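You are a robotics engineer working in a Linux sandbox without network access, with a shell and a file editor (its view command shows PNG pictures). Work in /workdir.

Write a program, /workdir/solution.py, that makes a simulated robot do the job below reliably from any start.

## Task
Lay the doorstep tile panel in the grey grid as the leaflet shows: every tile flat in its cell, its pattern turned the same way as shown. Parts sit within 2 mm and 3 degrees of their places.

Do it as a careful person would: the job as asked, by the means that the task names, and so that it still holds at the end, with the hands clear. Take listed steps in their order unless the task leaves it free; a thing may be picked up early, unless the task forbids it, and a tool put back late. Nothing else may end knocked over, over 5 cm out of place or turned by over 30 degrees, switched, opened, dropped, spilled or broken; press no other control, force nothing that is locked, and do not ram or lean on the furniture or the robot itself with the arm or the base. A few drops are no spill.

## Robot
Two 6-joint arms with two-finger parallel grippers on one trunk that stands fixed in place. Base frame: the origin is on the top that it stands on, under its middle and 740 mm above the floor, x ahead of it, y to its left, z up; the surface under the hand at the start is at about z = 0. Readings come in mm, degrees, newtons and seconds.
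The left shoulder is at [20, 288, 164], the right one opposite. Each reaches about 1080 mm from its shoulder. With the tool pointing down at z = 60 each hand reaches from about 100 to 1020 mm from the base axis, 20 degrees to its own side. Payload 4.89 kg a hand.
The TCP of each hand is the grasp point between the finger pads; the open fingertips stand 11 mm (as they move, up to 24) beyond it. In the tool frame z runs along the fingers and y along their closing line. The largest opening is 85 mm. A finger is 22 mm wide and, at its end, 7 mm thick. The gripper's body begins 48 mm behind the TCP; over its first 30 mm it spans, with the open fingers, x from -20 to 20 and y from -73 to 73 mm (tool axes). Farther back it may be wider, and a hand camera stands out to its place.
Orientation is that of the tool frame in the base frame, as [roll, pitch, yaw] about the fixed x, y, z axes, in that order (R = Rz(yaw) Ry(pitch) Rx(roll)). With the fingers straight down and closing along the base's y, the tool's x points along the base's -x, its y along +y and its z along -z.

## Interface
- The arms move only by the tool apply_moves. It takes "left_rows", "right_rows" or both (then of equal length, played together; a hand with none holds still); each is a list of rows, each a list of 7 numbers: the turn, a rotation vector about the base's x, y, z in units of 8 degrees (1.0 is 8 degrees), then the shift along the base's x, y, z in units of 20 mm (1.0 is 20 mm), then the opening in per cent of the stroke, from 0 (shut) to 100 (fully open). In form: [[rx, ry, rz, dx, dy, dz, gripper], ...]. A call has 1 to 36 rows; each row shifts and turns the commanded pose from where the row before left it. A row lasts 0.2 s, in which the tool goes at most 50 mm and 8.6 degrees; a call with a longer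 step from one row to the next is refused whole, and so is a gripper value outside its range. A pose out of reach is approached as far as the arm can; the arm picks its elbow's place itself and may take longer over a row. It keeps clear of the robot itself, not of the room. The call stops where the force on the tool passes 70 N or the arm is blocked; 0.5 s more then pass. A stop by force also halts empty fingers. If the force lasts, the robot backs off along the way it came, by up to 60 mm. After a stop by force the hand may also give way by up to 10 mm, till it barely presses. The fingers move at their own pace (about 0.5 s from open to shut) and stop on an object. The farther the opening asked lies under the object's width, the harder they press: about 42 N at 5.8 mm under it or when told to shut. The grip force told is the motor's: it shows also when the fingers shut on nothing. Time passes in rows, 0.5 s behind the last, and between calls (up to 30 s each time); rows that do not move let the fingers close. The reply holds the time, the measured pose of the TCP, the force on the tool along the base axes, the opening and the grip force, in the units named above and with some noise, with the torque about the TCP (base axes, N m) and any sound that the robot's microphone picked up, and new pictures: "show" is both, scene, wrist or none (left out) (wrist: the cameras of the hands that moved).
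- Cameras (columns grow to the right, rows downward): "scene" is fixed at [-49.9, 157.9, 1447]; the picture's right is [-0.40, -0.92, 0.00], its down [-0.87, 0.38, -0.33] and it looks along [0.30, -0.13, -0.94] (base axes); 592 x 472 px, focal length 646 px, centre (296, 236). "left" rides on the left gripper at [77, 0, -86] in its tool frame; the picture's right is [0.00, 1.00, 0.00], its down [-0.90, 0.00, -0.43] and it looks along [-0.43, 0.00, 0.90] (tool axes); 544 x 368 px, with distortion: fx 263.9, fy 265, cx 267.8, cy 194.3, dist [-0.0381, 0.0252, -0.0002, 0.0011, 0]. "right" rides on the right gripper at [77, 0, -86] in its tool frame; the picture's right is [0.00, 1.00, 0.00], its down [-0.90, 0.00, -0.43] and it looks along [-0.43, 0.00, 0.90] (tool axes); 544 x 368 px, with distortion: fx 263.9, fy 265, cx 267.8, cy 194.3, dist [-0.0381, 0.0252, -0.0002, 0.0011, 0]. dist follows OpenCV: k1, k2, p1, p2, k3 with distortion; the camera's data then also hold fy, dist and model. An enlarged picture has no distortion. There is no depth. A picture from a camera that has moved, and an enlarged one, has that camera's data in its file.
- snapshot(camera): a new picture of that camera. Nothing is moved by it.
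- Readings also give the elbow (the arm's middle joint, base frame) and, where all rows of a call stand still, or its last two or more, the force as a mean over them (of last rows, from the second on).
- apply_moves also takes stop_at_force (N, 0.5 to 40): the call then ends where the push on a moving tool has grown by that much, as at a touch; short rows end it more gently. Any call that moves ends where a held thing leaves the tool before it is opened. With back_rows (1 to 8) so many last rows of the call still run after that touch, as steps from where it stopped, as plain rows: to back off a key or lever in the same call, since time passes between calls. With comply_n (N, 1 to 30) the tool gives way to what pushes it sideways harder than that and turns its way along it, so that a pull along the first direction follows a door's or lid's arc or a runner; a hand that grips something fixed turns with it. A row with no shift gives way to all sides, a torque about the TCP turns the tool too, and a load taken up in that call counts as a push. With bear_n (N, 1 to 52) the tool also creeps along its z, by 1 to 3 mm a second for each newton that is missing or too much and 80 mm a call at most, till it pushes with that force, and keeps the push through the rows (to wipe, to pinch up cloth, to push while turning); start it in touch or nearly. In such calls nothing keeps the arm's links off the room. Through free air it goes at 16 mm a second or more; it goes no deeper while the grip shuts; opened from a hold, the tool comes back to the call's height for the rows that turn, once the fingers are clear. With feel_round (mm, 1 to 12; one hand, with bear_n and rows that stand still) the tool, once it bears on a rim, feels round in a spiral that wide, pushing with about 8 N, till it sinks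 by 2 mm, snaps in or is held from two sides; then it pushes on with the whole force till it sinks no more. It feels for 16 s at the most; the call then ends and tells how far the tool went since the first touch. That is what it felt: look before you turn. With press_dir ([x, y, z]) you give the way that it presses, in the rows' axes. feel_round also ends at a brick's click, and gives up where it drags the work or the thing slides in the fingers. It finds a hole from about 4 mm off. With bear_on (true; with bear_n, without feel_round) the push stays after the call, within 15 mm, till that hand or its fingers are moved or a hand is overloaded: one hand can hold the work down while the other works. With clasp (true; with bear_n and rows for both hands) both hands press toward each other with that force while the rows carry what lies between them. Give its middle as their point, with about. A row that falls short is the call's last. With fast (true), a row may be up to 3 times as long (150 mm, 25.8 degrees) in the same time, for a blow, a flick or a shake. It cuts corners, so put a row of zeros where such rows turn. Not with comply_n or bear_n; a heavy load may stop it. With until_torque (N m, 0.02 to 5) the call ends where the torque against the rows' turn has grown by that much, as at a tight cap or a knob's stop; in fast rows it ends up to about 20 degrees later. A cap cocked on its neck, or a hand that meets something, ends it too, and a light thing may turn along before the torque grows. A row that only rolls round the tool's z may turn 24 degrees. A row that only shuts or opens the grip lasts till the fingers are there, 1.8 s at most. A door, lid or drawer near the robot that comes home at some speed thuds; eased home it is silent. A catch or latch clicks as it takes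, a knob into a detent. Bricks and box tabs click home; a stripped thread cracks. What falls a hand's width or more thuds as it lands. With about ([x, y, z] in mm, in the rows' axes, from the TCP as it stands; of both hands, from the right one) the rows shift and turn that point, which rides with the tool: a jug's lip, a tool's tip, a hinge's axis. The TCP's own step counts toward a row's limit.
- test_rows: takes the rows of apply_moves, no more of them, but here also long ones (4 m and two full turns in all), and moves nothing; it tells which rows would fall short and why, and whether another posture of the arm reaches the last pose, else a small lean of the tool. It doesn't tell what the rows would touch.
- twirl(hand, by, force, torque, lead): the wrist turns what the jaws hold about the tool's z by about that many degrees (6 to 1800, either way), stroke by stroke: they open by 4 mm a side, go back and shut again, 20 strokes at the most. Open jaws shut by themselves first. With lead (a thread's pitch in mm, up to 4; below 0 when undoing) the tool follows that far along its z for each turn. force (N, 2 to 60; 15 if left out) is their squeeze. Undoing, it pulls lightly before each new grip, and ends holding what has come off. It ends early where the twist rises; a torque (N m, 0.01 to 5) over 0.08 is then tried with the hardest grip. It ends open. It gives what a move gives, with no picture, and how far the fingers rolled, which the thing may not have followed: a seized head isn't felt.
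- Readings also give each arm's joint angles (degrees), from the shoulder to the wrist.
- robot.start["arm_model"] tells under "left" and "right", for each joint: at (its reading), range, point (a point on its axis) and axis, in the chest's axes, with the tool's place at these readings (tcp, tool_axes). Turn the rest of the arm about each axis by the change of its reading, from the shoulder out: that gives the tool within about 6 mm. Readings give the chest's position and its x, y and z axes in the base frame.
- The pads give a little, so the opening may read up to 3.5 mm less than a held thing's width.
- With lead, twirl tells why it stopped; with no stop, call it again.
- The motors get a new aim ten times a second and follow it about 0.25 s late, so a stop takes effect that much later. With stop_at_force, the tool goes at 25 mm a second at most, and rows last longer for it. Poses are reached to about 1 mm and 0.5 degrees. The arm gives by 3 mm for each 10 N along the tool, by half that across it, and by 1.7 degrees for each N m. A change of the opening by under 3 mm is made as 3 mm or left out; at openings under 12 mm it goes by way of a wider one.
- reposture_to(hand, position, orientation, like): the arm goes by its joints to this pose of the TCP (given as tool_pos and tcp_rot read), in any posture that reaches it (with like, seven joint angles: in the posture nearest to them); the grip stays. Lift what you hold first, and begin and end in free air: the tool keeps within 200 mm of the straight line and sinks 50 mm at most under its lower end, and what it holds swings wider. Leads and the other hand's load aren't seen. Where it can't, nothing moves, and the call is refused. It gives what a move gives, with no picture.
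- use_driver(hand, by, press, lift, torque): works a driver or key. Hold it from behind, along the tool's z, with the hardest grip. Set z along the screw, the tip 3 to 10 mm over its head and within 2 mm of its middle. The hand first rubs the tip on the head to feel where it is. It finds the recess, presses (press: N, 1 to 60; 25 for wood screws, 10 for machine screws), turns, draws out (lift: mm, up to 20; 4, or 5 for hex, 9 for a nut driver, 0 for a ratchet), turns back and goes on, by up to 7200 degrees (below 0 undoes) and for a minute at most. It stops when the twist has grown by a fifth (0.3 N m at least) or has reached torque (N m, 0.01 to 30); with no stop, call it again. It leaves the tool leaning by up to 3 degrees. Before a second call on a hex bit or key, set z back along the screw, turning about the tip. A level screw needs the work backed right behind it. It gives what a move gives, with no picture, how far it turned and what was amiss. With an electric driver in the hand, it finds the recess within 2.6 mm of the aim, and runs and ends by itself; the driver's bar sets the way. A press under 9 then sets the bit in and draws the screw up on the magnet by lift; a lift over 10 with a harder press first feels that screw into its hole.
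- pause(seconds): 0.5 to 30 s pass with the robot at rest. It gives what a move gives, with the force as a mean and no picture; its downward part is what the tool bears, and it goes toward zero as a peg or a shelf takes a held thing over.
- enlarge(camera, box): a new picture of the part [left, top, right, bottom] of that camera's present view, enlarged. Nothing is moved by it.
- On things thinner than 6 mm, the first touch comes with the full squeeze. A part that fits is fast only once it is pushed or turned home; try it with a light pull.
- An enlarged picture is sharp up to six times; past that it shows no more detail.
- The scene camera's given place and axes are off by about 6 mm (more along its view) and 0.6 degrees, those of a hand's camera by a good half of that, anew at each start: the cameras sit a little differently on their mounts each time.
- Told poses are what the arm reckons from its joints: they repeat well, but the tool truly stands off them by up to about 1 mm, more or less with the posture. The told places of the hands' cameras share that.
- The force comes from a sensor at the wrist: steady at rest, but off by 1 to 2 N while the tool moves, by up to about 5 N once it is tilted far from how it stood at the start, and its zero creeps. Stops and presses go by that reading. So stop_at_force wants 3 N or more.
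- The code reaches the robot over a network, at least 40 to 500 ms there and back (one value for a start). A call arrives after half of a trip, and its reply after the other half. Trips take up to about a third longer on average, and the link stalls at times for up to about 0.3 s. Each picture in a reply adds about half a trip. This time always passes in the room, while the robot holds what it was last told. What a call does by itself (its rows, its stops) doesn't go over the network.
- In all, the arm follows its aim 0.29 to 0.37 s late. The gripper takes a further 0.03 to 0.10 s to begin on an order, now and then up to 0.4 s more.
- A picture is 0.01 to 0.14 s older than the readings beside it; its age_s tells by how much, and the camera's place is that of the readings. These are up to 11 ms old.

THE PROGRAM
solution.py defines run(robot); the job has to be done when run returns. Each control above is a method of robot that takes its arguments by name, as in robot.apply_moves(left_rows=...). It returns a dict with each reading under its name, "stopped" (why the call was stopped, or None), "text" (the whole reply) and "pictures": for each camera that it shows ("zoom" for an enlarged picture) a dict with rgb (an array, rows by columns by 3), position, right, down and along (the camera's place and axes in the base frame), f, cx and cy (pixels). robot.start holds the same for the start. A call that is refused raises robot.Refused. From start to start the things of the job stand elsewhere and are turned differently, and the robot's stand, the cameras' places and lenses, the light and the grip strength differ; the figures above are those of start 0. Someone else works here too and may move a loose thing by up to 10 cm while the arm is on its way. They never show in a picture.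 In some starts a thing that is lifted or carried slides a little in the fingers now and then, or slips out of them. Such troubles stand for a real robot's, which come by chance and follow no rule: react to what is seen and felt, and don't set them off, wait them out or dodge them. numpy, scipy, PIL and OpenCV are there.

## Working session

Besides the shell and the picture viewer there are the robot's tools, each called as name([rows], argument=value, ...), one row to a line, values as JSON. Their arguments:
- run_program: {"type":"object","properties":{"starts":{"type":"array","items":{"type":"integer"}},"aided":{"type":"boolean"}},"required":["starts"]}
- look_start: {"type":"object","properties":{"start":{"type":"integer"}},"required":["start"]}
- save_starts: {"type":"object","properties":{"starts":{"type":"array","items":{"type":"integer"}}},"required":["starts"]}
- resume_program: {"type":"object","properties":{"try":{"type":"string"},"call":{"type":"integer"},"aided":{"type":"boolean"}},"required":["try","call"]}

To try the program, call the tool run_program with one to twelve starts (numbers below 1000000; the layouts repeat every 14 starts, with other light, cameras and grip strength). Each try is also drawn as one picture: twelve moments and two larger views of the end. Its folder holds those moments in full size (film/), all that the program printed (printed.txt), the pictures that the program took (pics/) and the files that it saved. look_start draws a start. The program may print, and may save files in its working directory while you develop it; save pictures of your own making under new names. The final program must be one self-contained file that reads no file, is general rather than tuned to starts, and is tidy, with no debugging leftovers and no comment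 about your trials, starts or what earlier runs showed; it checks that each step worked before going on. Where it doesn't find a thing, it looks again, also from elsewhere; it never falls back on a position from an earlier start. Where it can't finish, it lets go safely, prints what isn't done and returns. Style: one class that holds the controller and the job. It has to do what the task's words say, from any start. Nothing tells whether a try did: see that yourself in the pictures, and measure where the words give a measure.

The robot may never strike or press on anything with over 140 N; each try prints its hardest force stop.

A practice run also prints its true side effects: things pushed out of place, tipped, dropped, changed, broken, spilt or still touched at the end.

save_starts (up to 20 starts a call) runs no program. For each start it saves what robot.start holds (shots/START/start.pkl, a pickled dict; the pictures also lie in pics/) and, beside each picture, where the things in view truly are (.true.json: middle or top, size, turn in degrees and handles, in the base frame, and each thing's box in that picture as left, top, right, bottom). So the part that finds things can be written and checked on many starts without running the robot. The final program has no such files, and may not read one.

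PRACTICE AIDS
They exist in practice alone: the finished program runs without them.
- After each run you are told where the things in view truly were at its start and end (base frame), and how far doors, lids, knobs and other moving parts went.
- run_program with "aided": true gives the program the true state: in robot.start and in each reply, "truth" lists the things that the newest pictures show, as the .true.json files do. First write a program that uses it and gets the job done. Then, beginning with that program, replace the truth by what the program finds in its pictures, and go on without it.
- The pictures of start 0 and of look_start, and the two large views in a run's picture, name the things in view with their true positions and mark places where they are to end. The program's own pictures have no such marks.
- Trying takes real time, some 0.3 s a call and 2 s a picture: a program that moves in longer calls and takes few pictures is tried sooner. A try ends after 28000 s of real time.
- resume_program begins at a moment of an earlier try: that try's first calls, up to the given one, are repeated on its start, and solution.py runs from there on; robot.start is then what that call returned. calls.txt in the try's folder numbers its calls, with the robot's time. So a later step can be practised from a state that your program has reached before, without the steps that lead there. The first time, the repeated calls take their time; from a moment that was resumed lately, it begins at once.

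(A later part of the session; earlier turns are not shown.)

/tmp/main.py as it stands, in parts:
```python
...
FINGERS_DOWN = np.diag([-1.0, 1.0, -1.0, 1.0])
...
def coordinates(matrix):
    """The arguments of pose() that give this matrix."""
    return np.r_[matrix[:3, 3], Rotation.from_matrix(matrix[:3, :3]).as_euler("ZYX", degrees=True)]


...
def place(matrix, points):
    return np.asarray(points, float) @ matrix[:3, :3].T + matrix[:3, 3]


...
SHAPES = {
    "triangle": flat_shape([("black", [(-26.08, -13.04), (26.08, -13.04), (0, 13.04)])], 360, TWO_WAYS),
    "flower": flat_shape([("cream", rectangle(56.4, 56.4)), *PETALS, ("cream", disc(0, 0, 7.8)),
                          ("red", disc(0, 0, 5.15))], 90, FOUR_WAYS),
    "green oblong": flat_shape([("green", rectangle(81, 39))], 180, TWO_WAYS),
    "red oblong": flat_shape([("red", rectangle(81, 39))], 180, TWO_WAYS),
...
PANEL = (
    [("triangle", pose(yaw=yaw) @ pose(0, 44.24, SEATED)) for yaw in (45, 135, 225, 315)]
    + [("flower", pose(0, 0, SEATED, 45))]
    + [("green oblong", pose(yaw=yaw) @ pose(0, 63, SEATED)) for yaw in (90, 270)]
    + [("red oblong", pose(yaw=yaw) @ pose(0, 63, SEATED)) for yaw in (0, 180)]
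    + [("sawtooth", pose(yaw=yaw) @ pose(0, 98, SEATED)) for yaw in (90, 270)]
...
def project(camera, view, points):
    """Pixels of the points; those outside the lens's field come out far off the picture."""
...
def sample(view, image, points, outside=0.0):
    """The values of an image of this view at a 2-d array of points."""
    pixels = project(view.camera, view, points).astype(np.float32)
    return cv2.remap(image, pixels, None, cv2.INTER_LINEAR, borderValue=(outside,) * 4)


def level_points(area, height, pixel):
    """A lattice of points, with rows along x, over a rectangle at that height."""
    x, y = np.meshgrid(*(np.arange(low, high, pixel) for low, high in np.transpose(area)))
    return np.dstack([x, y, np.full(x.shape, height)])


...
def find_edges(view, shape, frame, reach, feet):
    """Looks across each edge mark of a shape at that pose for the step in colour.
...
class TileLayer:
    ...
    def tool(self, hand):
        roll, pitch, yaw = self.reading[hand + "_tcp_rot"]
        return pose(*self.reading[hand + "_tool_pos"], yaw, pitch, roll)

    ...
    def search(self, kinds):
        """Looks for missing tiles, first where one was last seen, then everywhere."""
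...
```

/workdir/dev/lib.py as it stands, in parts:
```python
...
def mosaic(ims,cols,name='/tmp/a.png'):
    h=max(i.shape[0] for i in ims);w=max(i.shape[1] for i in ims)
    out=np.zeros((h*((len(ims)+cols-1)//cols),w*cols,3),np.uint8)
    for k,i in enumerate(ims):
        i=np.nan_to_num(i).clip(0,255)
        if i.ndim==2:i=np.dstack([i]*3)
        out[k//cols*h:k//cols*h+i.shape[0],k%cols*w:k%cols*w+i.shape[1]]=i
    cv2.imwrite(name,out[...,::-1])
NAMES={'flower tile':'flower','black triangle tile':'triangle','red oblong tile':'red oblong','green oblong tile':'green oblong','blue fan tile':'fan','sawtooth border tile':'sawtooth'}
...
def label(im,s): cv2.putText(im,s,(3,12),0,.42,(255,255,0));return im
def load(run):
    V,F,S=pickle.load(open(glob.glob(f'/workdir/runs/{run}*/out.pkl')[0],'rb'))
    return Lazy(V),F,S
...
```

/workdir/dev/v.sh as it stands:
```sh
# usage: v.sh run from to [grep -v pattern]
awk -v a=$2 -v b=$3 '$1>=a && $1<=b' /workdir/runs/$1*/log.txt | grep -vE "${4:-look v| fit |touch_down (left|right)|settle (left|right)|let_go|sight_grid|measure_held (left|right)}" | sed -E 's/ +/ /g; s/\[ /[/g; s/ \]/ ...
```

```bash
cd /workdir/dev; W=200 sh v.sh 015_start37 870 1000 | head -150
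```

```text
 873 1292.3 = measure_held True [333.1 102.3 53 89.4 -0.1 0.] 
 877 1296.6 = measure_held True [333.5 101.4 45.3 89.4 -0.1 0.] 
 879 1301.3 = settle None [332.4 101.6 44.5 89.4 0.4 -0.9] 
 880 1304.2 = insert True [332.4 101.5 41.5 89.4 0.3 -0.9] 
 882 1308 bed_in right fan [63 -63 7 -90 0 0.] False
 884 1308 = bed_in True [330.9 101.6 106.6 89.4 0.2 -1.] 
 884 1308 = lay True 
 884 1308 check_panel
 887 1310.8 bed_in right fan [63 -63 7 -90 0 0.] False [269.3 39.2 12 89.5 -0.1 -0.3]
 888 1310.8 = bed_in True [269.2 46.3 182.9 90 5 0.1] 
 888 1310.8 bed_in right fan [-63 -63 7 180 0 0.] False [269.3 39.2 12 89.5 -0.1 -0.3]
 889 1310.8 = bed_in True [269.2 46.3 182.9 90 5 0.1] 
 889 1310.8 bed_in right fan [-63 63 7 90 0 0.] False [269.3 39.2 12 89.5 -0.1 -0.3]
 890 1310.8 = bed_in True [269.2 46.3 182.9 90 5 0.1] 
 890 1310.8 bed_in right fan [63 63 7 0 0 0.] False [269.3 39.2 12 89.5 -0.1 -0.3]
 891 1310.8 = bed_in True [269.2 46.3 182.9 90 5 0.1] 
 891 1310.8 bed_in right sawtooth [98 -0 7 -90 0 0.] False [269.3 39.2 12 89.5 -0.1 -0.3]
 892 1310.8 = bed_in True [269.2 46.3 182.9 90 5 0.1] 
 892 1310.8 bed_in right sawtooth [-98 0 7 90 0 0.] False [269.3 39.2 12 89.5 -0.1 -0.3]
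 893 1310.8 = bed_in True [269.2 46.3 182.9 90 5 0.1] 
 893 1310.8 bed_in right red oblong [-0 -63 7 180 0 0.] False [269.3 39.2 12 89.5 -0.1 -0.3]
 894 1310.8 = bed_in True [269.2 46.3 182.9 90 5 0.1] 
 894 1310.8 bed_in right red oblong [0 63 7 0 0 0.] False [269.3 39.2 12 89.5 -0.1 -0.3]
 895 1310.8 = bed_in True [269.2 46.3 182.9 90 5 0.1] 
 895 1310.8 bed_in right green oblong [63 -0 7 -90 0 0.] False [269.3 39.2 12 89.5 -0.1 -0.3]
 896 1310.8 = bed_in True [269.2 46.3 182.9 90 5 0.1] 
 896 1310.8 bed_in right green oblong [-63 0 7 90 0 0.] False [269.3 39.2 12 89.5 -0.1 -0.3]
 897 1310.8 = bed_in True [269.2 46.3 182.9 90 5 0.1] 
 897 1310.8 bed_in right flower [0 0 7 45 0 0.] False [269.3 39.2 12 89.5 -0.1 -0.3]
 898 1310.8 = bed_in True [269.2 46.3 182.9 90 5 0.1] 
 898 1310.8 bed_in right triangle [31.2 31.2 7 -45 0 0.] True [269.3 39.2 12 89.5 -0.1 -0.3]
 899 1310.8 rub right [239.7 69.2 43 90 0 0.] [0 0 0.] 6
 903 1321.4 = touch_down 18 [239.8 69.2 42.3 90 -0.1 0.5] 
 906 1332.2 = rub 17.8 [240.3 68.5 104.8 90 -0.1 0.3] 
 908 1332.2 = bed_in True [240.3 68.5 104.8 90 -0.1 0.3] 
 911 1334.9 bed_in right triangle [31.2 -31.2 7 -135 0 0.] True [269.2 39.4 12.1 89.5 -0.1 -0]
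 912 1334.9 rub right [299.2 68.9 43.3 90 0 0.] [0 0 0.] 6
 916 1342 = touch_down 18.2 [299.4 69 42.4 90 -0.3 0.1] 
 919 1352.9 = rub 18.1 [298.8 68.6 104.8 90 -0.3 0.1] 
 921 1352.9 = bed_in True [298.8 68.6 104.8 90 -0.3 0.1] 
 924 1355.5 bed_in right triangle [-31.2 -31.2 7 135 0 0.] True [269.1 39.1 12.2 89.5 -0.3 -0.2]
 928 1358 rub right [297.6 8.5 47.1 90 0 0.] [0.9 0.6 -0.] 6
 932 1365.7 = touch_down None [297.8 8.9 43.1 90 0 -0.2] 
 934 1369.8 = rub None [297.5 8.9 107.9 90 0 -0.2] 
 934 1369.8 = bed_in False [297.5 8.9 107.9 90 0 -0.2] 
 937 1371.7 bed_in right triangle [-31.2 31.2 7 45 0 0.] True [269.3 39.8 12 89.5 -0.2 0.1]
 938 1371.7 rub right [239.3 10.3 43.1 90 0 0.] [0 0 0.] 6
 942 1378.7 = touch_down 17.9 [239.1 10.7 42.1 90 0.1 -0.1] 
 945 1389.4 = rub 17.9 [239.7 10.4 105 90 0 0.1] 
 947 1389.4 = bed_in True [239.7 10.4 105 90 0 0.1] 
 947 1389.4 = check_panel None 
 947 1389.4 lay triangle [-31.2 -31.2 7 135 0 0.]
 947 1389.4 survey left [300.5 8.3 18.7] 240 [triangle] 0
 952 1403 examine left {triangle [303.8 7.2 23 -135 0 0.]}
 956 1406.4 = examine {triangle [301 9.3 16.9 -135.8 0.8 -0.2]} [297.4 -47.1 146.8 150 -10 0.1] 
 956 1406.4 = survey None [297.4 -47.1 146.8 150 -10 0.1] 
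 956 1406.4 drag {triangle [301 9.3 16.9 -135.8 0.8 -0.2]} [-31.2 -31.2 7 135 0 0.]
 956 1406.4 = drag None 
 956 1406.4 drag {triangle [301 9.3 16.9 -135.8 0.8 -0.2]} [-31.2 -31.2 7 135 0 0.]
 956 1406.4 = drag None 
 956 1406.4 drag {triangle [301 9.3 16.9 -135.8 0.8 -0.2]} [-31.2 -31.2 7 135 0 0.]
 956 1406.4 = drag None 
 956 1406.4 drag {triangle [301 9.3 16.9 -135.8 0.8 -0.2]} [-31.2 -31.2 7 135 0 0.]
 956 1406.4 = drag None 
 956 1406.4 drag {triangle [301 9.3 16.9 -135.8 0.8 -0.2]} [-31.2 -31.2 7 135 0 0.]
 956 1406.4 = drag None 
 956 1406.4 drag {triangle [301 9.3 16.9 -135.8 0.8 -0.2]} [-31.2 -31.2 7 135 0 0.]
 956 1406.4 = drag None 
 956 1406.4 drag {triangle [301 9.3 16.9 -135.8 0.8 -0.2]} [-31.2 -31.2 7 135 0 0.]
 956 1406.4 = drag None 
 956 1406.4 drag {triangle [301 9.3 16.9 -135.8 0.8 -0.2]} [-31.2 -31.2 7 135 0 0.]
 956 1406.4 = drag None 
 956 1406.4 drag {triangle [301 9.3 16.9 -135.8 0.8 -0.2]} [-31.2 -31.2 7 135 0 0.]
 956 1406.4 = drag None 
 956 1406.4 drag {triangle [301 9.3 16.9 -135.8 0.8 -0.2]} [-31.2 -31.2 7 135 0 0.]
 956 1406.4 = drag None 
 956 1406.4 drag {triangle [301 9.3 16.9 -135.8 0.8 -0.2]} [-31.2 -31.2 7 135 0 0.]
 956 1406.4 = drag None 
 956 1406.4 drag {triangle [301 9.3 16.9 -135.8 0.8 -0.2]} [-31.2 -31.2 7 135 0 0.]
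 956 1406.4 = drag None 
 956 1406.4 drag {triangle [301 9.3 16.9 -135.8 0.8 -0.2]} [-31.2 -31.2 7 135 0 0.]
 956 1406.4 = drag None 
 956 1406.4 drag {triangle [301 9.3 16.9 -135.8 0.8 -0.2]} [-31.2 -31.2 7 135 0 0.]
 956 1406.4 = drag None 
 956 1406.4 drag {triangle [301 9.3 16.9 -135.8 0.8 -0.2]} [-31.2 -31.2 7 135 0 0.]
 956 1406.4 = drag None 
 956 1406.4 drag {triangle [301 9.3 16.9 -135.8 0.8 -0.2]} [-31.2 -31.2 7 135 0 0.]
 956 1406.4 = drag None 
 956 1406.4 drag {triangle [301 9.3 16.9 -135.8 0.8 -0.2]} [-31.2 -31.2 7 135 0 0.]
 956 1406.4 = drag None 
 956 1406.4 drag {triangle [301 9.3 16.9 -135.8 0.8 -0.2]} [-31.2 -31.2 7 135 0 0.]
 956 1406.4 = drag None 
 956 1406.4 drag {triangle [301 9.3 16.9 -135.8 0.8 -0.2]} [-31.2 -31.2 7 135 0 0.]
 956 1406.4 = drag None 
 956 1406.4 drag {triangle [301 9.3 16.9 -135.8 0.8 -0.2]} [-31.2 -31.2 7 135 0 0.]
 956 1406.4 = drag None 
 956 1406.4 = lay False 
 956 1406.4 check_panel
 959 1416.9 bed_in left fan [63 -63 7 -90 0 0.] False [269.6 40 11.8 89.5 -0.1 -0.2]
 960 1416.9 = bed_in True [265 42.4 183.1 150 5.1 -0.2] 
 960 1416.9 bed_in left fan [-63 -63 7 180 0 0.] False [269.6 40 11.8 89.5 -0.1 -0.2]
 961 1416.9 = bed_in True [265 42.4 183.1 150 5.1 -0.2] 
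 961 1416.9 bed_in left fan [-63 63 7 90 0 0.] False [269.6 40 11.8 89.5 -0.1 -0.2]
 962 1416.9 = bed_in True [265 42.4 183.1 150 5.1 -0.2] 
 962 1416.9 bed_in left fan [63 63 7 0 0 0.] False [269.6 40 11.8 89.5 -0.1 -0.2]
 963 1416.9 = bed_in True [265 42.4 183.1 150 5.1 -0.2] 
 963 1416.9 bed_in left sawtooth [98 -0 7 -90 0 0.] False [269.6 40 11.8 89.5 -0.1 -0.2]
 964 1416.9 = bed_in True [265 42.4 183.1 150 5.1 -0.2] 
 964 1416.9 bed_in left sawtooth [-98 0 7 90 0 0.] False [269.6 40 11.8 89.5 -0.1 -0.2]
 965 1416.9 = bed_in True [265 42.4 183.1 150 5.1 -0.2] 
 965 1416.9 bed_in left red oblong [-0 -63 7 180 0 0.] False [269.6 40 11.8 89.5 -0.1 -0.2]
 966 1416.9 = bed_in True [265 42.4 183.1 150 5.1 -0.2] 
 966 1416.9 bed_in left red oblong [0 63 7 0 0 0.] False [269.6 40 11.8 89.5 -0.1 -0.2]
 967 1416.9 = bed_in True [265 42.4 183.1 150 5.1 -0.2] 
 967 1416.9 bed_in left green oblong [63 -0 7 -90 0 0.] False [269.6 40 11.8 89.5 -0.1 -0.2]
 968 1416.9 = bed_in True [265 42.4 183.1 150 5.1 -0.2] 
 968 1416.9 bed_in left green oblong [-63 0 7 90 0 0.] False [269.6 40 11.8 89.5 -0.1 -0.2]
 969 1416.9 = bed_in True [265 42.4 183.1 150 5.1 -0.2] 
 969 1416.9 bed_in left flower [0 0 7 45 0 0.] False [269.6 40 11.8 89.5 -0.1 -0.2]
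 970 1416.9 = bed_in True [265 42.4 183.1 150 5.1 -0.2] 
 970 1416.9 bed_in left triangle [31.2 31.2 7 -45 0 0.] True [269.6 40 11.8 89.5 -0.1 -0.2]
 971 1416.9 rub left [240.1 70 42.8 180 0 0.] [0 0 0.] 6
 975 1427.9 = touch_down 17.5 [240 69.4 41.7 -179.8 0.2 -0.2] 
 978 1438.9 = rub 17.4 [240.1 69.2 104.8 -179.8 0.1 -0.] 
 980 1438.9 = bed_in True [240.1 69.2 104.8 -179.8 0.1 -0.] 
 983 1443.5 bed_in left triangle [31.2 -31.2 7 -135 0 0.] True [269.5 40.8 12.2 89.6 0.1 -0.1]
 987 1446 rub left [299.9 68.6 41.7 -90 0 0.] [-0.5 1.7 0.] 6
 991 1453 = touch_down 17.4 [300.4 68.2 41.6 -90.1 0 0.1] 
 994 1463.8 = rub 17.4 [299.3 70.3 104.9 -89.6 -0.1 -0.1] 
 996 1463.8 rub left [300 70.6 41.9 -90 0 0.] [0 0 0.] 6
1000 1470.4 = touch_down 17.6 [300.2 71 41.8 -90.2 -0.1 0.] 
```

```bash
cd /workdir/dev; cat > /tmp/h.py <<'E'
import glob,re
for f in sorted(glob.glob('/workdir/runs/01[2-5]*/log.txt')):
    L=open(f).read().splitlines();ff={};r={'left':[],'right':[]};tab={'left':[],'right':[]};h=None;ctx=None
    for l in L:
        w=l.split()
        if len(w)<4: continue
        if w[2] in('feel_frame','rub'): h=w[3];ctx=w[2]
        if w[2]=='pick':
            m=re.search(r'hand=(\w+)',l);h=m.group(1);ctx='pick'
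        if w[2:4]==['=','feel_frame']: ff[h]=w[4]
        if w[2:4]==['=','touch_down'] and w[4]!='None':
            if ctx=='rub': r[h].append(float(w[4]))
            if ctx=='pick': tab[h].append(float(w[4]))
            ctx=None
    import numpy as np
    print(f[14:25],ff,{k:(np.round(np.percentile([x for x in v if 16<x<20],[0,50,100]),1).tolist(),[x for x in v if x>=20][:6]) for k,v in r.items() if [x for x in v if 16<x<20]},'table',{k:round(float(np.median(v)),1) for k,v in tab.items() if v})
E
python3 /tmp/h.py
```

```text
012_start14 {'left': '11.51', 'right': '11.21'} {'left': ([17.6, 17.7, 17.8], [])} table {'left': 0.2, 'right': 0.0}
012_start17 {'left': '11.45', 'right': '11.77'} {} table {'left': -0.0, 'right': 0.2}
012_start19 {'left': '11.29', 'right': '12.37'} {'left': ([19.9, 19.9, 19.9], [20.11, 20.02])} table {'left': 0.1, 'right': 1.4}
012_start21 {'left': '11.81', 'right': '11.51'} {} table {'left': 0.2, 'right': 0.2}
012_start22 {'left': '11.38', 'right': '11.29'} {} table {'left': 0.0, 'right': -0.0}
012_start23 {'left': '11.37', 'right': '11.45'} {} table {'left': 0.1, 'right': 0.0}
013_start20 {} {} table {}
014_start16 {'left': '11.75', 'right': '12.28'} {} table {'right': 0.7}
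014_start17 {'left': '11.33', 'right': '11.71'} {'left': ([17.4, 19.3, 19.7], [20.41, 25.13, 24.24, 23.95, 20.21]), 'right': ([17.8, 18.0, 18.0], [])} table {'left': 0.1, 'right': 0.4}
014_start19 {'left': '11.49', 'right': '12.10'} {'left': ([16.5, 16.7, 19.9], [20.57, 20.91, 20.59, 21.63, 23.84, 23.73])} table {'left': 0.2, 'right': 1.0}
014_start22 {'left': '11.27', 'right': '11.27'} {'left': ([16.2, 16.8, 17.4], [21.67, 21.64, 20.62, 22.36, 22.43, 29.55])} table {'left': 0.1, 'right': 0.2}
014_start23 {'left': '11.70', 'right': '11.48'} {'left': ([17.6, 17.6, 17.6], [21.55, 22.34, 22.15])} table {'left': 19.5, 'right': 22.6}
014_start25 {'left': '11.59', 'right': '11.22'} {} table {'left': 0.4, 'right': 0.0}
015_start29 {'left': '11.14', 'right': '11.47'} {'right': ([17.4, 17.4, 17.6], [])} table {'left': -0.0, 'right': 0.1}
015_start30 {'left': '11.55', 'right': '11.61'} {'right': ([17.6, 17.7, 18.0], [])} table {'left': 0.2, 'right': 0.4}
015_start32 {'left': '12.21', 'right': '11.84'} {'left': ([18.0, 18.1, 18.1], []), 'right': ([17.9, 18.1, 18.3], [])} table {'left': 0.9, 'right': 0.6}
015_start34 {'left': '11.49', 'right': '12.08'} {'right': ([17.9, 18.2, 18.4], [])} table {'left': 0.0, 'right': 0.7}
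015_start35 {'left': '11.73', 'right': '11.66'} {'left': ([17.5, 17.7, 17.9], [21.92]), 'right': ([17.8, 17.8, 17.8], [])} table {'left': 0.3, 'right': 0.3}
015_start37 {'left': '11.47', 'right': '11.70'} {'left': ([17.3, 17.5, 17.7], [22.4]), 'right': ([17.9, 18.1, 18.2], [])} table {'left': 0.1, 'right': 0.4}
015_start38 {'left': '11.50', 'right': '11.23'} {'right': ([17.3, 17.6, 17.8], [])} table {'left': 0.7, 'right': 0.2}
015_start40 {'left': '10.80', 'right': '11.65'} {'left': ([17.0, 17.2, 17.2], [])} table {'left': -0.2, 'right': 0.2}
015_start41 {'left': '11.68', 'right': '11.51'} {'left': ([17.6, 17.9, 18.0], [])} table {'left': 0.3, 'right': 0.2}
```

```bash
cd /workdir/dev; grep -n "lay fan" /workdir/runs/015_start35/log.txt | tail -3; a=$(grep "  lay fan" /workdir/runs/015_start35/log.txt | sed -n 4p | awk '{print $1}'); W=200 sh v.sh 015_start35 $a $((a+50)) "look v|touch_down (left|right)|settle (left|right)|measure_held (left|right)|sight_grid (left|right)" | head -70
```

```text
1026: 527  871.4  lay fan [-63.  63.   7.  90.   0.   0.]
1068: 556  917.3  lay fan [-63. -63.   7. 180.   0.   0.]
1110: 580  953.6  lay fan [ 63. -63.   7. -90.   0.   0.]
 580 953.6 fit fan #338 sup 1 shown 1 [384 26.6 18.3 -90.2 0 -0] d [-0 0.4 0.2 0.2 0 0]
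 580 953.6 = bed_in True [382.7 27.2 105.6 89.3 0.6 -0.2] 
 580 953.6 = lay True 
 580 953.6 lay fan [63 -63 7 -90 0 0.]
 580 953.6 pick {fan [247.6 391.1 12 -62.8 0 0.]} [63 -63 7 -90 0 0.] {hand=left way=[left, 90, 30] tool=[249.7 392.2 22.9 27.1 30 0.] room=7.4 direct=False effort=3876.1}
 585 963.1 examine left {fan [247.6 391.1 12 -62.8 0 0.]}
 586 963.1 fit fan #339 sup 1 shown 1 [245.9 389.7 12.7 -63 0 -0] d [0.7 -0.2 0.7 1.9 0 -0]
 586 963.1 = examine {fan [245.8 389.7 12 -63 0 0.]} [278.9 407.5 79.4 27.4 29.9 -0.] 
 588 968.5 = touch_down 0 [248.5 390.9 22.9 26.9 30.1 0.1] 
 589 970 = settle None [247.5 390.8 26.2 26.9 30.1 0.] 
 591 973.8 = pick {hand=left way=[left, 90, 30] tool=[247.9 390.8 22.9 26.9 30 0.] room=5.5 direct=False effort=3070.6} [247.7 390.6 49.2 26.9 30.1 0.] 
 591 973.8 stage left [63 -63 7 -90 0 0.]
 593 976.4 put_down left
 594 979.6 = touch_down 1.3 [332.1 381.1 26.3 26.9 30.1 0.] 
 594 979.6 let_go left
 596 983.7 = let_go [330.4 380 11.9 -63 0 0.] [351.5 391.3 85.5 26.9 30.1 0.] 
 596 983.7 = put_down [330.4 380 11.9 -63 0 0.] [351.5 391.3 85.5 26.9 30.1 0.] 
 596 983.7 = stage None [351.5 391.3 85.5 26.9 30.1 0.] 
 596 983.7 pick {fan [330 380 12 -63 0 0.]} [63 -63 7 -90 0 0.] {hand=left way=[left, 90, 0] tool=[330 380 20.1 26.9 0 0.] room=10.1 direct=True effort=439.7}
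 599 986.1 examine left {fan [330 380 12 -63 0 0.]}
 600 986.1 fit fan #340 sup 1 shown 1 [330 379 12.7 -62.9 0 0] d [0 -0.6 0.7 2.1 0 0]
 600 986.1 = examine {fan [330.3 379.2 12 -62.9 0 0.]} [330.3 380.1 85.2 26.9 -0.2 -0.2] 
 602 991.3 = touch_down 0.2 [330.5 379.3 20.5 27.4 0 -0.2] 
 603 992.8 = settle None [330.5 379.1 31 26.9 0.1 -0.2] 
 605 996.7 = pick {hand=left way=[left, 90, 0] tool=[330.3 379.2 20.1 27.1 0 0.] room=10.1 direct=True effort=406.7} [330.4 378.9 53.3 26.9 0.1 -0.2] 
 605 996.7 insert left [63 -63 7 -90 0 0.]
 608 999.9 fit grid #341 sup 0.9 shown 0.1 [320.6 89.9 12 89.4 -0.1 -0] d [-0 0 0.3 -0.1 -0 0]
 608 999.9 = sight_grid [320.6 89.9 12 89.4 -0.1 -0] [384 153 53.9 89.3 -0.1 -0.2] 
 609 999.9 fit fan #342 sup 1 shown 0.7 [385 152.1 35.4 -1 -0 0.3] d [1.2 -0.9 0.1 -0.5 -0 0.1]
 609 999.9 = measure_held True [384 153 53.9 89.3 -0.1 -0.2] 
 612 1004.6 fit grid #343 sup 0.8 shown 0.1 [321 88.3 10.6 89.4 0 0] d [-1.6 -0.3 -1.1 -0.2 0.1 0.1]
 612 1004.6 = sight_grid [321 88.3 10.6 89.4 0 0] [384.1 153.3 45.7 89.9 -0.1 -0.2] 
 613 1004.6 fit fan #344 sup 1 shown 0.7 [384.9 152.6 27.4 -0.4 -0 0.4] d [-0.1 0.1 0.1 0 -0 0.1]
 613 1004.6 = measure_held True [384.1 153.3 45.7 89.9 -0.1 -0.2] 
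 616 1011.9 = settle None [383.9 151.3 43.1 89.9 -0.1 -0.2] 
 617 1014.1 = insert True [384 151.3 42 89.9 -0.1 -0.2] 
 617 1014.1 let_go left
 619 1018.1 = let_go [384.8 150.6 23.7 -0.4 -0 0.4] [383.3 151.6 106.7 89.9 -0.1 -0.2] 
 619 1018.1 bed_in left fan [63 -63 7 -90 0 0.] False
 620 1018.1 fit grid #345 sup 0.9 shown 0.3 [320.4 90.2 11.7 89.6 -0.2 0] d [0.2 0.2 -0 0 -0.1 0.2]
 620 1018.1 = sight_grid [320.4 90.2 11.7 89.6 -0.2 0] [383.3 151.6 106.7 89.9 -0.1 -0.2] 
 621 1018.1 fit fan #346 sup 0.8 shown 1 [384 152.9 18.8 -0.6 0 0.1] d [0 0.1 -0 -0.2 -0 -0]
 621 1018.1 = bed_in True [383.3 151.6 106.7 89.9 -0.1 -0.2] 
 621 1018.1 = lay True 
 621 1018.1 check_panel
 624 1021.4 fit grid #347 sup 0.9 shown 0.4 [321 89.3 12.2 89.5 -0.3 -0] d [-0.6 -0.3 0.4 -0 -0.2 0.1]
 624 1021.4 = sight_grid [321 89.3 12.2 89.5 -0.3 -0] [320.3 94.4 183.5 90 5 0.4] 
 624 1021.4 bed_in left fan [63 -63 7 -90 0 0.] False [321 89.3 12.2 89.5 -0.3 -0]
 625 1021.4 fit fan #348 sup 0.9 shown 0.3 [385.4 152.7 19.6 -0 -0 0.3] d [0.9 0.9 0 0.4 -0 -0.]
 625 1021.4 fit fan #349 sup 0.9 shown 0.3 [385.5 152.8 20.6 -0.7 -1.6 4.5] d [1 1 -1.9 -0.3 -1.6 4.2]
 625 1021.4 rub left [384.4 151.8 45.2 90 0 0.] [0 0 -0.] 6
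 629 1029.2 = touch_down 21.9 [384.9 152 46.1 90.1 0.2 0.1] 
```

```bash
cd /workdir/dev; cat > /tmp/h.py <<'E'
import glob,re,numpy as np
np.set_printoptions(precision=2,suppress=True,linewidth=200)
rows=[]
for f in sorted(glob.glob('/workdir/runs/01[25]*/log.txt')):
    L=open(f).read().splitlines();cur=None
    for l in L:
        w=l.split()
        if len(w)<4: continue
        if w[2]=='insert': cur=[f[14:25],int(w[0]),w[3],l.split('[')[1][:16],[]]
        if cur and w[2:4]==['fit','grid']:
            p=[float(x) for x in l.split('[')[1].split(']')[0].split()];d=[float(x) for x in l.split('[')[2].split(']')[0].split()]
            cur[4].append((float(w[6]),float(w[8]),np.array(p),np.array(d),w[4]))
            if len(cur[4])==3: rows.append(cur);cur=None
print(len(rows))
A=np.array([[r[4][0][1],r[4][1][1],*(r[4][1][2]-r[4][0][2])[:3],*r[4][0][3][:3],*r[4][1][3][:3]] for r in rows])
for lo,hi in((0,.1),(.1,.15),(.15,.2),(.2,.3),(.3,1)):
    m=(A[:,1]>=lo)&(A[:,1]<hi)
    if m.any(): print(lo,hi,m.sum(),'diff rms',np.sqrt((A[m,2:5]**2).mean(0)),'max',abs(A[m,2:5]).max(0),'d1 rms',np.sqrt((A[m,5:8]**2).mean(0)),'d2 rms',np.sqrt((A[m,8:11]**2).mean(0)))
for r,a in zip(rows,A):
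    if np.hypot(*a[2:4])>0.7 or np.hypot(*a[8:10])>1.2: print(r[:4],[(x[4],x[0],x[1],x[3][:4].tolist()) for x in r[4][:2]])
E
python3 /tmp/h.py
```

```text
138
0.1 0.15 6 diff rms [0.19 0.25 0.18] max [0.31 0.43 0.42] d1 rms [0.42 0.6  0.49] d2 rms [0.54 0.49 0.33]
0.15 0.2 20 diff rms [0.22 0.64 0.59] max [0.52 1.6  1.41] d1 rms [0.71 0.52 0.45] d2 rms [0.58 0.49 0.54]
0.2 0.3 29 diff rms [0.3  0.73 0.5 ] max [0.8  2.59 1.87] d1 rms [1.03 0.86 0.49] d2 rms [0.94 0.91 0.47]
0.3 1 83 diff rms [0.19 0.44 0.27] max [0.52 1.24 0.91] d1 rms [0.39 0.5  0.21] d2 rms [0.46 0.52 0.26]
['012_start14', 143, 'left', '-31.28 -31.28   '] [('#178', 0.89, 0.37, [-0.24, -0.22, 0.04, -0.03]), ('#180', 0.95, 0.31, [0.9, 0.27, 0.49, -0.13])]
['012_start14', 185, 'right', '  31.28  -31.28 '] [('#186', 0.95, 0.42, [-0.17, -0.6, 0.06, 0.03]), ('#188', 0.92, 0.37, [-1.41, -0.4, 0.49, 0.08])]
['012_start14', 360, 'right', ' 31.28  31.28   '] [('#203', 0.95, 0.44, [-0.56, -0.02, -0.34, 0.08]), ('#205', 0.97, 0.35, [0.4, -0.45, -0.62, 0.06])]
['012_start14', 644, 'right', ' 98.  -0.   7. -'] [('#266', 0.86, 0.28, [1.43, -0.27, 0.13, 0.04]), ('#268', 0.94, 0.24, [1.56, -0.36, -0.02, 0.06])]
['012_start14', 688, 'left', '63. 63.  7.  0. '] [('#275', 0.67, 0.33, [2.16, -0.23, 0.69, 0.26]), ('#277', 0.7, 0.26, [2.27, 0.57, -1.18, 0.02])]
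['012_start14', 723, 'left', '-63.  63.   7.  '] [('#287', 0.76, 0.23, [1.3, 1.16, 1.0, -0.16]), ('#289', 0.63, 0.2, [0.38, 1.36, 0.17, -0.07])]
['012_start14', 794, 'left', ' 63. -63.   7. -'] [('#306', 0.93, 0.23, [-0.42, -1.26, 0.64, 0.01]), ('#308', 0.91, 0.17, [-0.45, -1.29, 0.64, 0.03])]
['012_start17', 127, 'right', '-31.28  31.28   '] [('#251', 0.92, 0.44, [0.49, 0.4, 0.13, 0.06]), ('#253', 0.92, 0.37, [-0.23, 0.38, -0.13, 0.02])]
['012_start19', 139, 'right', '-31.28  31.28   '] [('#181', 0.93, 0.4, [0.31, 0.18, 0.21, 0.02]), ('#183', 0.88, 0.35, [-0.88, 0.34, -0.27, 0.02])]
['012_start19', 591, 'right', '-98.   0.   7.  '] [('#298', 0.94, 0.27, [0.67, 0.08, 0.13, 0.01]), ('#300', 0.92, 0.22, [-0.91, -0.04, -0.29, -0.02])]
['012_start21', 285, 'left', '  31.28  -31.28 '] [('#583', 0.95, 0.43, [0.54, -0.02, 0.09, -0.01]), ('#585', 0.95, 0.35, [-0.63, 0.04, 0.31, -0.02])]
['012_start21', 531, 'left', '-63.   0.   7.  '] [('#675', 0.91, 0.54, [0.17, -1.69, 0.7, -0.0]), ('#677', 0.94, 0.41, [0.42, -2.21, 0.08, 0.01])]
['012_start21', 716, 'left', '-98.   0.   7.  '] [('#720', 0.8, 0.3, [-1.15, -2.59, 0.01, -0.11]), ('#722', 0.89, 0.23, [-1.08, -2.77, 0.28, -0.19])]
['012_start21', 910, 'left', ' 98.  -0.   7. -'] [('#749', 0.84, 0.29, [1.08, 2.48, -0.89, -0.1]), ('#751', 0.77, 0.69, [0.56, 2.26, -0.69, -0.17])]
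['015_start29', 215, 'right', '-63.   0.   7.  '] [('#91', 0.95, 0.51, [-0.46, 0.72, 0.14, 0.06]), ('#93', 0.89, 0.38, [0.27, 0.47, 0.5, 0.01])]
['015_start29', 394, 'right', ' 98.  -0.   7. -'] [('#131', 0.94, 0.29, [1.13, -0.75, 0.12, 0.15]), ('#133', 0.98, 0.25, [1.18, -0.66, 0.59, 0.09])]
['015_start32', 192, 'right', ' 31.28  31.28   '] [('#180', 0.93, 0.4, [-0.78, -0.32, -0.15, 0.0]), ('#182', 0.93, 0.35, [0.42, -0.42, -0.64, -0.01])]
['015_start34', 121, 'left', '-31.28  31.28   '] [('#140', 0.92, 0.37, [0.15, 0.01, 0.08, -0.07]), ('#142', 0.93, 0.32, [-1.05, -0.2, -0.58, -0.06])]
['015_start34', 212, 'right', ' 31.28  31.28   '] [('#173', 0.96, 0.41, [0.26, -0.27, 0.25, -0.02]), ('#175', 0.96, 0.37, [1.12, -0.21, -0.22, -0.01])]
['015_start35', 191, 'left', '  31.28  -31.28 '] [('#234', 0.93, 0.4, [0.44, -0.24, 0.19, 0.02]), ('#236', 0.96, 0.35, [-0.34, -0.41, 0.49, 0.02])]
['015_start35', 440, 'left', '-98.   0.   7.  '] [('#304', 0.92, 0.28, [-0.69, -1.02, 0.05, -0.12]), ('#306', 0.94, 0.24, [-1.05, -1.13, -0.52, 0.11])]
['015_start35', 483, 'right', ' 98.  -0.   7. -'] [('#312', 0.87, 0.27, [1.31, 1.42, -0.24, -0.1]), ('#314', 0.67, 0.21, [0.49, 1.37, -0.16, -0.2])]
['015_start35', 511, 'right', '63. 63.  7.  0. '] [('#319', 0.83, 0.22, [-2.05, 0.35, 1.34, 0.32]), ('#321', 0.84, 0.19, [-0.75, 0.72, 0.15, 0.17])]
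['015_start35', 536, 'right', '-63.  63.   7.  '] [('#326', 0.82, 0.3, [-0.58, 0.55, -1.41, -0.01]), ('#328', 0.86, 0.24, [-0.87, -0.19, -0.27, -0.14])]
['015_start35', 605, 'left', ' 63. -63.   7. -'] [('#341', 0.93, 0.17, [-0.01, 0.06, 0.32, -0.13]), ('#343', 0.88, 0.16, [-1.61, -0.34, -1.1, -0.21])]
['015_start37', 641, 'left', ' -0. -63.   7. 1'] [('#372', 0.87, 0.23, [1.09, 0.1, -0.24, -0.05]), ('#374', 0.83, 0.17, [-0.5, 0.25, -0.04, 0.01])]
['015_start37', 671, 'left', '-98.   0.   7.  '] [('#379', 0.91, 0.28, [-1.61, -1.41, -0.19, -0.18]), ('#381', 0.9, 0.23, [0.97, -1.51, -0.32, -0.21])]
['015_start37', 696, 'left', ' 98.  -0.   7. -'] [('#386', 0.93, 0.27, [1.57, 1.27, -0.32, -0.27]), ('#388', 0.82, 0.25, [1.32, 1.42, -0.41, -0.12])]
['015_start38', 104, 'right', '-31.28  31.28   '] [('#63', 0.92, 0.54, [-0.84, -0.97, -0.16, -0.0]), ('#65', 0.88, 0.46, [-0.76, -0.99, -0.02, -0.01])]
['015_start40', 387, 'right', '-98.   0.   7.  '] [('#124', 0.94, 0.31, [-1.21, 0.16, -1.1, 0.09]), ('#126', 0.9, 0.23, [-1.18, -0.38, -1.14, -0.01])]
['015_start40', 431, 'left', ' 98.  -0.   7. -'] [('#132', 0.86, 0.28, [1.73, -0.6, -0.05, -0.15]), ('#134', 0.94, 0.24, [1.34, -0.97, 0.07, 0.3])]
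['015_start40', 459, 'left', '63. 63.  7.  0. '] [('#139', 0.98, 0.21, [1.22, -1.12, -0.86, 0.0]), ('#141', 0.88, 0.2, [1.32, -1.2, -1.03, 0.04])]
['015_start41', 234, 'left', ' 31.28  31.28   '] [('#260', 0.96, 0.37, [-0.09, -0.1, -0.18, 0.06]), ('#262', 0.96, 0.32, [1.06, -0.23, -0.33, 0.07])]
['015_start41', 431, 'left', '-98.   0.   7.  '] [('#308', 0.89, 0.24, [0.46, 1.14, -0.47, 0.27]), ('#310', 0.89, 0.24, [-1.04, 0.67, -0.58, 0.22])]
['015_start41', 472, 'right', ' 98.  -0.   7. -'] [('#316', 0.79, 0.25, [1.56, -0.2, 0.25, -0.25]), ('#318', 0.84, 0.23, [0.35, -0.54, -0.46, 0.02])]
```

```bash
cd /workdir/dev; cat > /tmp/g.py <<'E'
exec(open('/workdir/dev/lib.py').read())
ims=[]
for arg in sys.argv[1:]:
    run,*ids=arg.split(',');V,F,S=load(run)
    for i in map(int,ids):
        vs,kind,start,P,sup,cams=F[i];v=V[vs[0]];v.camera=cams[0]
        im=cv2.resize(v.image,None,fx=1.5,fy=1.5,interpolation=cv2.INTER_CUBIC).clip(0,255).astype(np.uint8)
        e=find_edges(v,SHAPES[kind],P,1.5,False)
        for p,q,f in zip(project(v.camera,v,place(P,e.marks)),e.pixels,e.found):
            p=tuple((16*((p+.5)*1.5-.5)).astype(int).tolist());q=tuple((16*((q+.5)*1.5-.5)).astype(int).tolist())
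            cv2.circle(im,p,24,(0,255,0) if f else (255,0,0),-1,cv2.LINE_AA,4)
            if f: cv2.line(im,p,q,(255,0,255),1,cv2.LINE_AA,4)
        ims.append(label(im,f'{run} #{i}'))
mosaic(ims,2)
E
python3 /tmp/g.py 015_start35,341,343 015_start41,260,262
```

```text
(no output)
```

View /tmp/a.png

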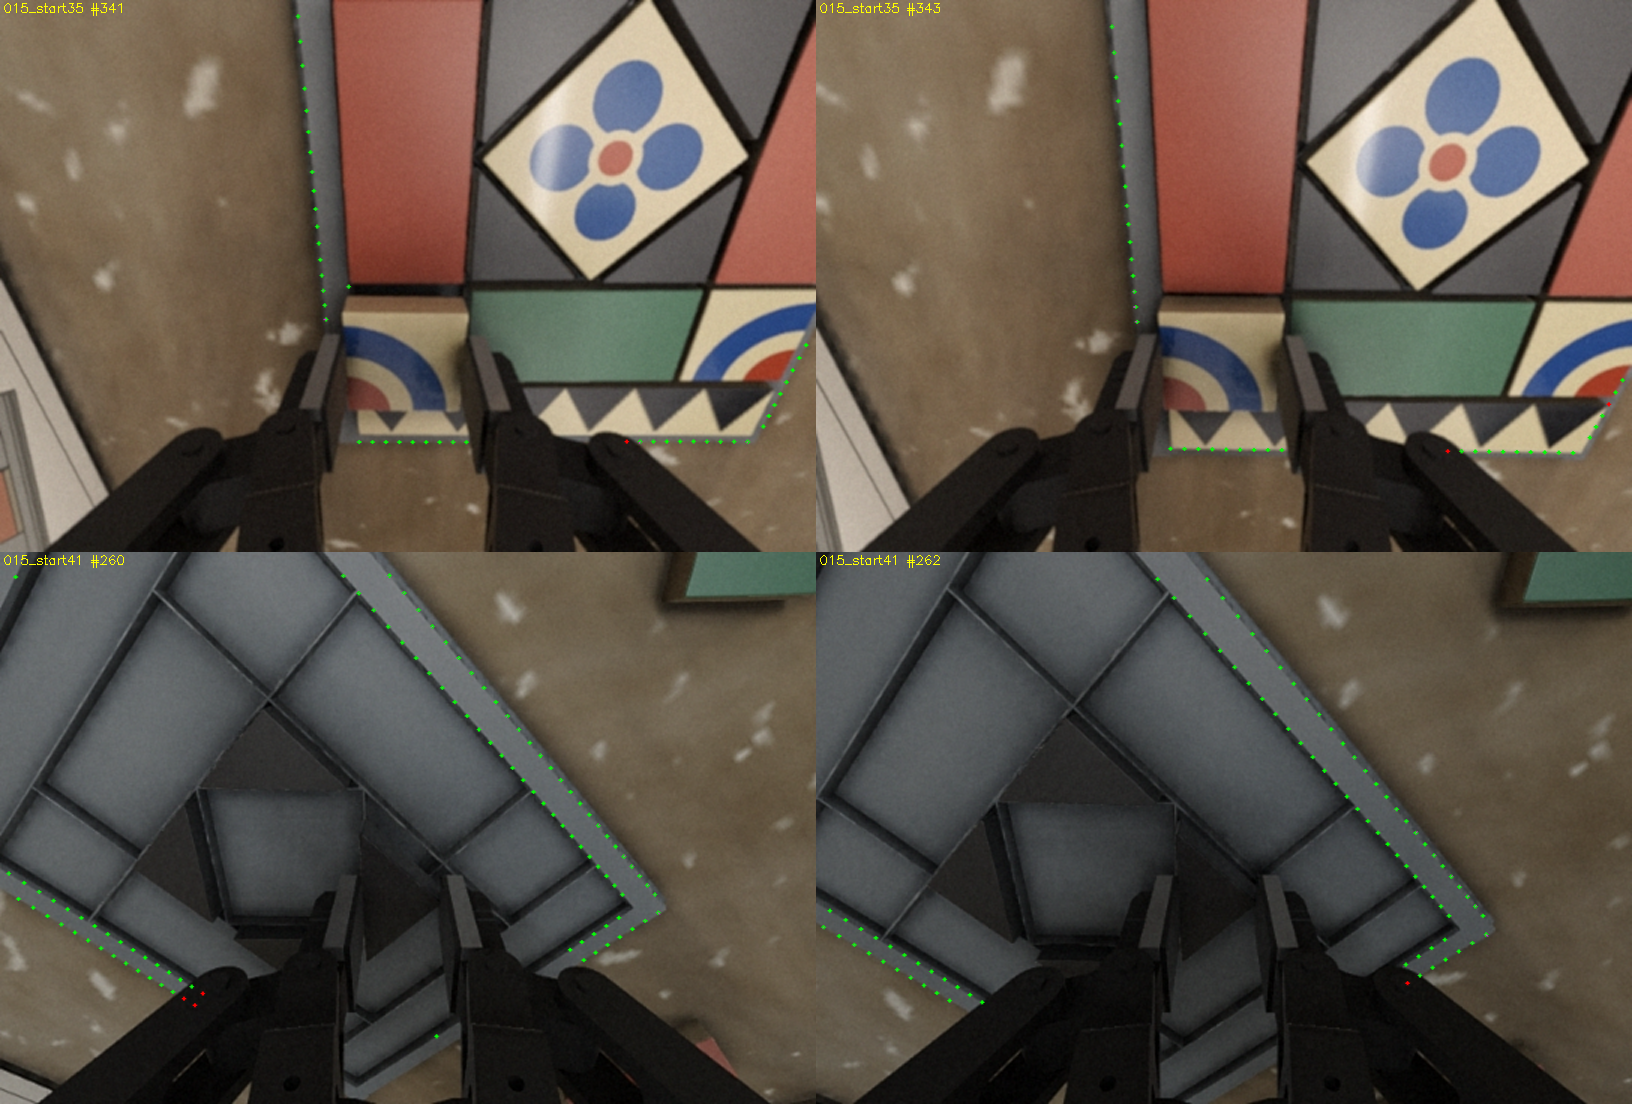

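```bash
cd /workdir/dev; cat > /tmp/g2.py <<'E'
exec(open('/workdir/dev/lib.py').read())
for arg in sys.argv[1:]:
    run,*ids=arg.split(',');V,F,S=load(run)
    for i in map(int,ids):
        vs,kind,start,P,sup,cams=F[i];v=V.V[vs[0]]
        T=[x for x in v.truth if x['name'] in NAMES and x['centre'][2]>14]
        print(run,i,'tool',coordinates(v.tool@FINGERS_DOWN),'cam-tool',coordinates(np.linalg.inv(v.tool)@v.told),[(x['centre'],x['yaw']) for x in T],'grid',coordinates(P))
print(v.truth[0])
E
python3 /tmp/g2.py 015_start35,341,343,234,236 015_start41,260,262,308,310 015_start37,379,381,372,374 015_start34,140,142,173,175
```

```text
015_start35 341 tool [384.  153.   53.9  89.3  -0.1  -0.2] cam-tool [ 77.46  -0.05 -86.04  90.04  -0.03 -25.45] [([384.0, 152.0, 29.0], -1.0)] grid [320.67  89.98  12.02  89.49  -0.14  -0.08]
015_start35 343 tool [384.1 153.3  45.7  89.9  -0.1  -0.2] cam-tool [ 77.25  -0.04 -86.14  89.98  -0.01 -25.46] [([384.0, 153.0, 21.0], 0.0)] grid [321.06  88.38  10.61  89.41   0.02   0.03]
015_start35 234 tool [352.7 121.   55.  134.2  -0.2   0.2] cam-tool [ 76.93   0.49 -85.97  90.03  -0.03 -25.5 ] [([344.0, 112.0, 29.0], -1.0)] grid [320.97  90.42  11.9   89.64   0.02   0.02]
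015_start35 236 tool [351.8 121.8  45.6 135.1  -0.1   0.7] cam-tool [ 77.     0.27 -86.34  90.01  -0.01 -25.43] [([343.0, 112.0, 20.0], 0.0)] grid [321.13  89.65  12.2   89.64  -0.04  -0.14]
015_start41 260 tool [290.3 121.4  57.1  45.4  -0.1  -0.4] cam-tool [ 76.57   0.29 -85.94  90.01   0.03 -25.52] [([298.0, 113.0, 31.0], 90.0)] grid [320.46  90.03  11.47  90.36  -0.05   0.04]
015_start41 262 tool [288.8 121.1  46.   45.8   0.4  -0.3] cam-tool [ 76.33   0.11 -86.27  89.91  -0.02 -25.51] [([297.0, 112.0, 20.0], 91.0)] grid [320.59  91.17  11.32  90.37  -0.02  -0.34]
015_start41 308 tool [320.   -8.   60.7   0.3  -0.3   0.1] cam-tool [ 76.95   0.46 -86.    89.97   0.01 -25.51] [([320.0, -8.0, 35.0], -90.0)] grid [319.22  90.57  11.17  90.57  -0.15  -0.23]
015_start41 310 tool [320.1  -7.2  44.4   0.6  -0.4   0.3] cam-tool [ 76.3    0.66 -86.03  89.9   -0.04 -25.49] [([320.0, -7.0, 19.0], -89.0)] grid [319.7   89.07  11.06  90.52  -0.19  -0.22]
015_start37 379 tool [269.7 -58.6  60.4 179.3   0.2  -0.2] cam-tool [ 76.3   -0.53 -85.83  89.99   0.01 -25.47] [([269.0, -58.0, 34.0], -90.0)] grid [271.    38.55  11.26  89.46  -0.03   0.18]
015_start37 381 tool [270.2 -59.7  44.9 179.4  -0.5  -0.3] cam-tool [ 76.66  -0.36 -85.77  90.07  -0.05 -25.47] [([270.0, -59.0, 19.0], -90.0)] grid [271.12  41.14  11.13  89.44  -0.08   0.07]
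015_start37 372 tool [331.5  39.8  56.  -90.2   0.    0.2] cam-tool [ 77.5   -0.17 -86.1   90.03   0.06 -25.45] [([332.0, 39.0, 31.0], -90.0)] grid [269.5   41.27  11.2   89.6    0.04  -0.07]
015_start37 374 tool [332.6  40.5  43.4 -90.2   0.    0.2] cam-tool [ 76.9   -0.37 -86.3   90.04   0.05 -25.47] [([333.0, 40.0, 19.0], -90.0)] grid [269.34  39.68  11.4   89.65   0.03  -0.09]
015_start34 140 tool [ 288.8 -139.1   55.2  -44.9   -0.5    0. ] cam-tool [ 76.75   0.28 -86.07  90.07   0.01 -25.52] [([297.0, -131.0, 29.0], -180.0)] grid [ 320.36 -109.79   11.54   89.84    0.14    0.1 ]
015_start34 142 tool [ 289.2 -141.    46.   -45.3   -0.1   -0.3] cam-tool [ 76.51   0.42 -86.14  90.15   0.06 -25.51] [([298.0, -133.0, 20.0], 180.0)] grid [ 320.57 -110.99   10.88   89.85    0.07   -0.28]
015_start34 173 tool [289.  -77.9  55.3  45.9  -0.4  -0.2] cam-tool [ 77.1    0.85 -86.24  90.15  -0.02 -25.54] [([297.0, -87.0, 29.0], 90.0)] grid [ 320.93 -109.14   12.3    90.72   -0.     -0.2 ]
015_start34 175 tool [289.1 -78.8  46.9  44.8  -0.4  -0.2] cam-tool [ 76.98   0.77 -85.84  90.06  -0.02 -25.56] [([297.0, -87.0, 20.0], 89.0)] grid [ 320.85 -108.28   11.84   90.74    0.07   -0.4 ]
{'name': 'flower tile', 'centre': [232.0, -285.0, 6.0], 'size': [56.0, 56.0, 12.0], 'yaw': 13.0, 'tilt': 0, 'foot_top_z': [0.0, 12.0]}
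```

```bash
cd /workdir/dev; cat > /tmp/g3.py <<'E'
exec(open('/workdir/dev/lib.py').read())
ims=[]
for arg in sys.argv[1:]:
    run,*ids=arg.split(',');V,F,S=load(run)
    for i in map(int,ids):
        vs,kind,start,P,sup,cams=F[i];v=V[vs[0]];v.camera=cams[0]
        # rectified view at rib top
        pts=place(P,level_points([(-135,-105),(135,105)],0,0.33))
        im=sample(v,v.image,pts);im=(im*160/np.percentile(im,97)).clip(0,255).astype(np.uint8)
        e=find_edges(v,SHAPES[kind],P,1.5,False)
        miss=((project(v.camera,v,place(P,e.marks))-e.pixels)*e.across).sum(1)
        for m,f,d in zip(e.marks,e.found,miss):
            p=tuple((16*(m[:2]+(135,105))/.33).astype(int).tolist())
            cv2.circle(im,p,24,(0,255,0) if f and abs(d)<.3 else (255,255,0) if f else (255,0,0),-1,cv2.LINE_AA,4)
        for k,c in PANEL:
            q=place(c,SHAPES[k].corners)[:,:2]
            for x in q: cv2.circle(im,tuple((16*(x+(135,105))/.33).astype(int).tolist()),16,(255,0,255),-1,cv2.LINE_AA,4)
        ims.append(label(im,f'{run} #{i}'))
mosaic(ims,2)
E
python3 /tmp/g3.py 015_start41,260,262 015_start37,379,381
```

```text
(no output)
```

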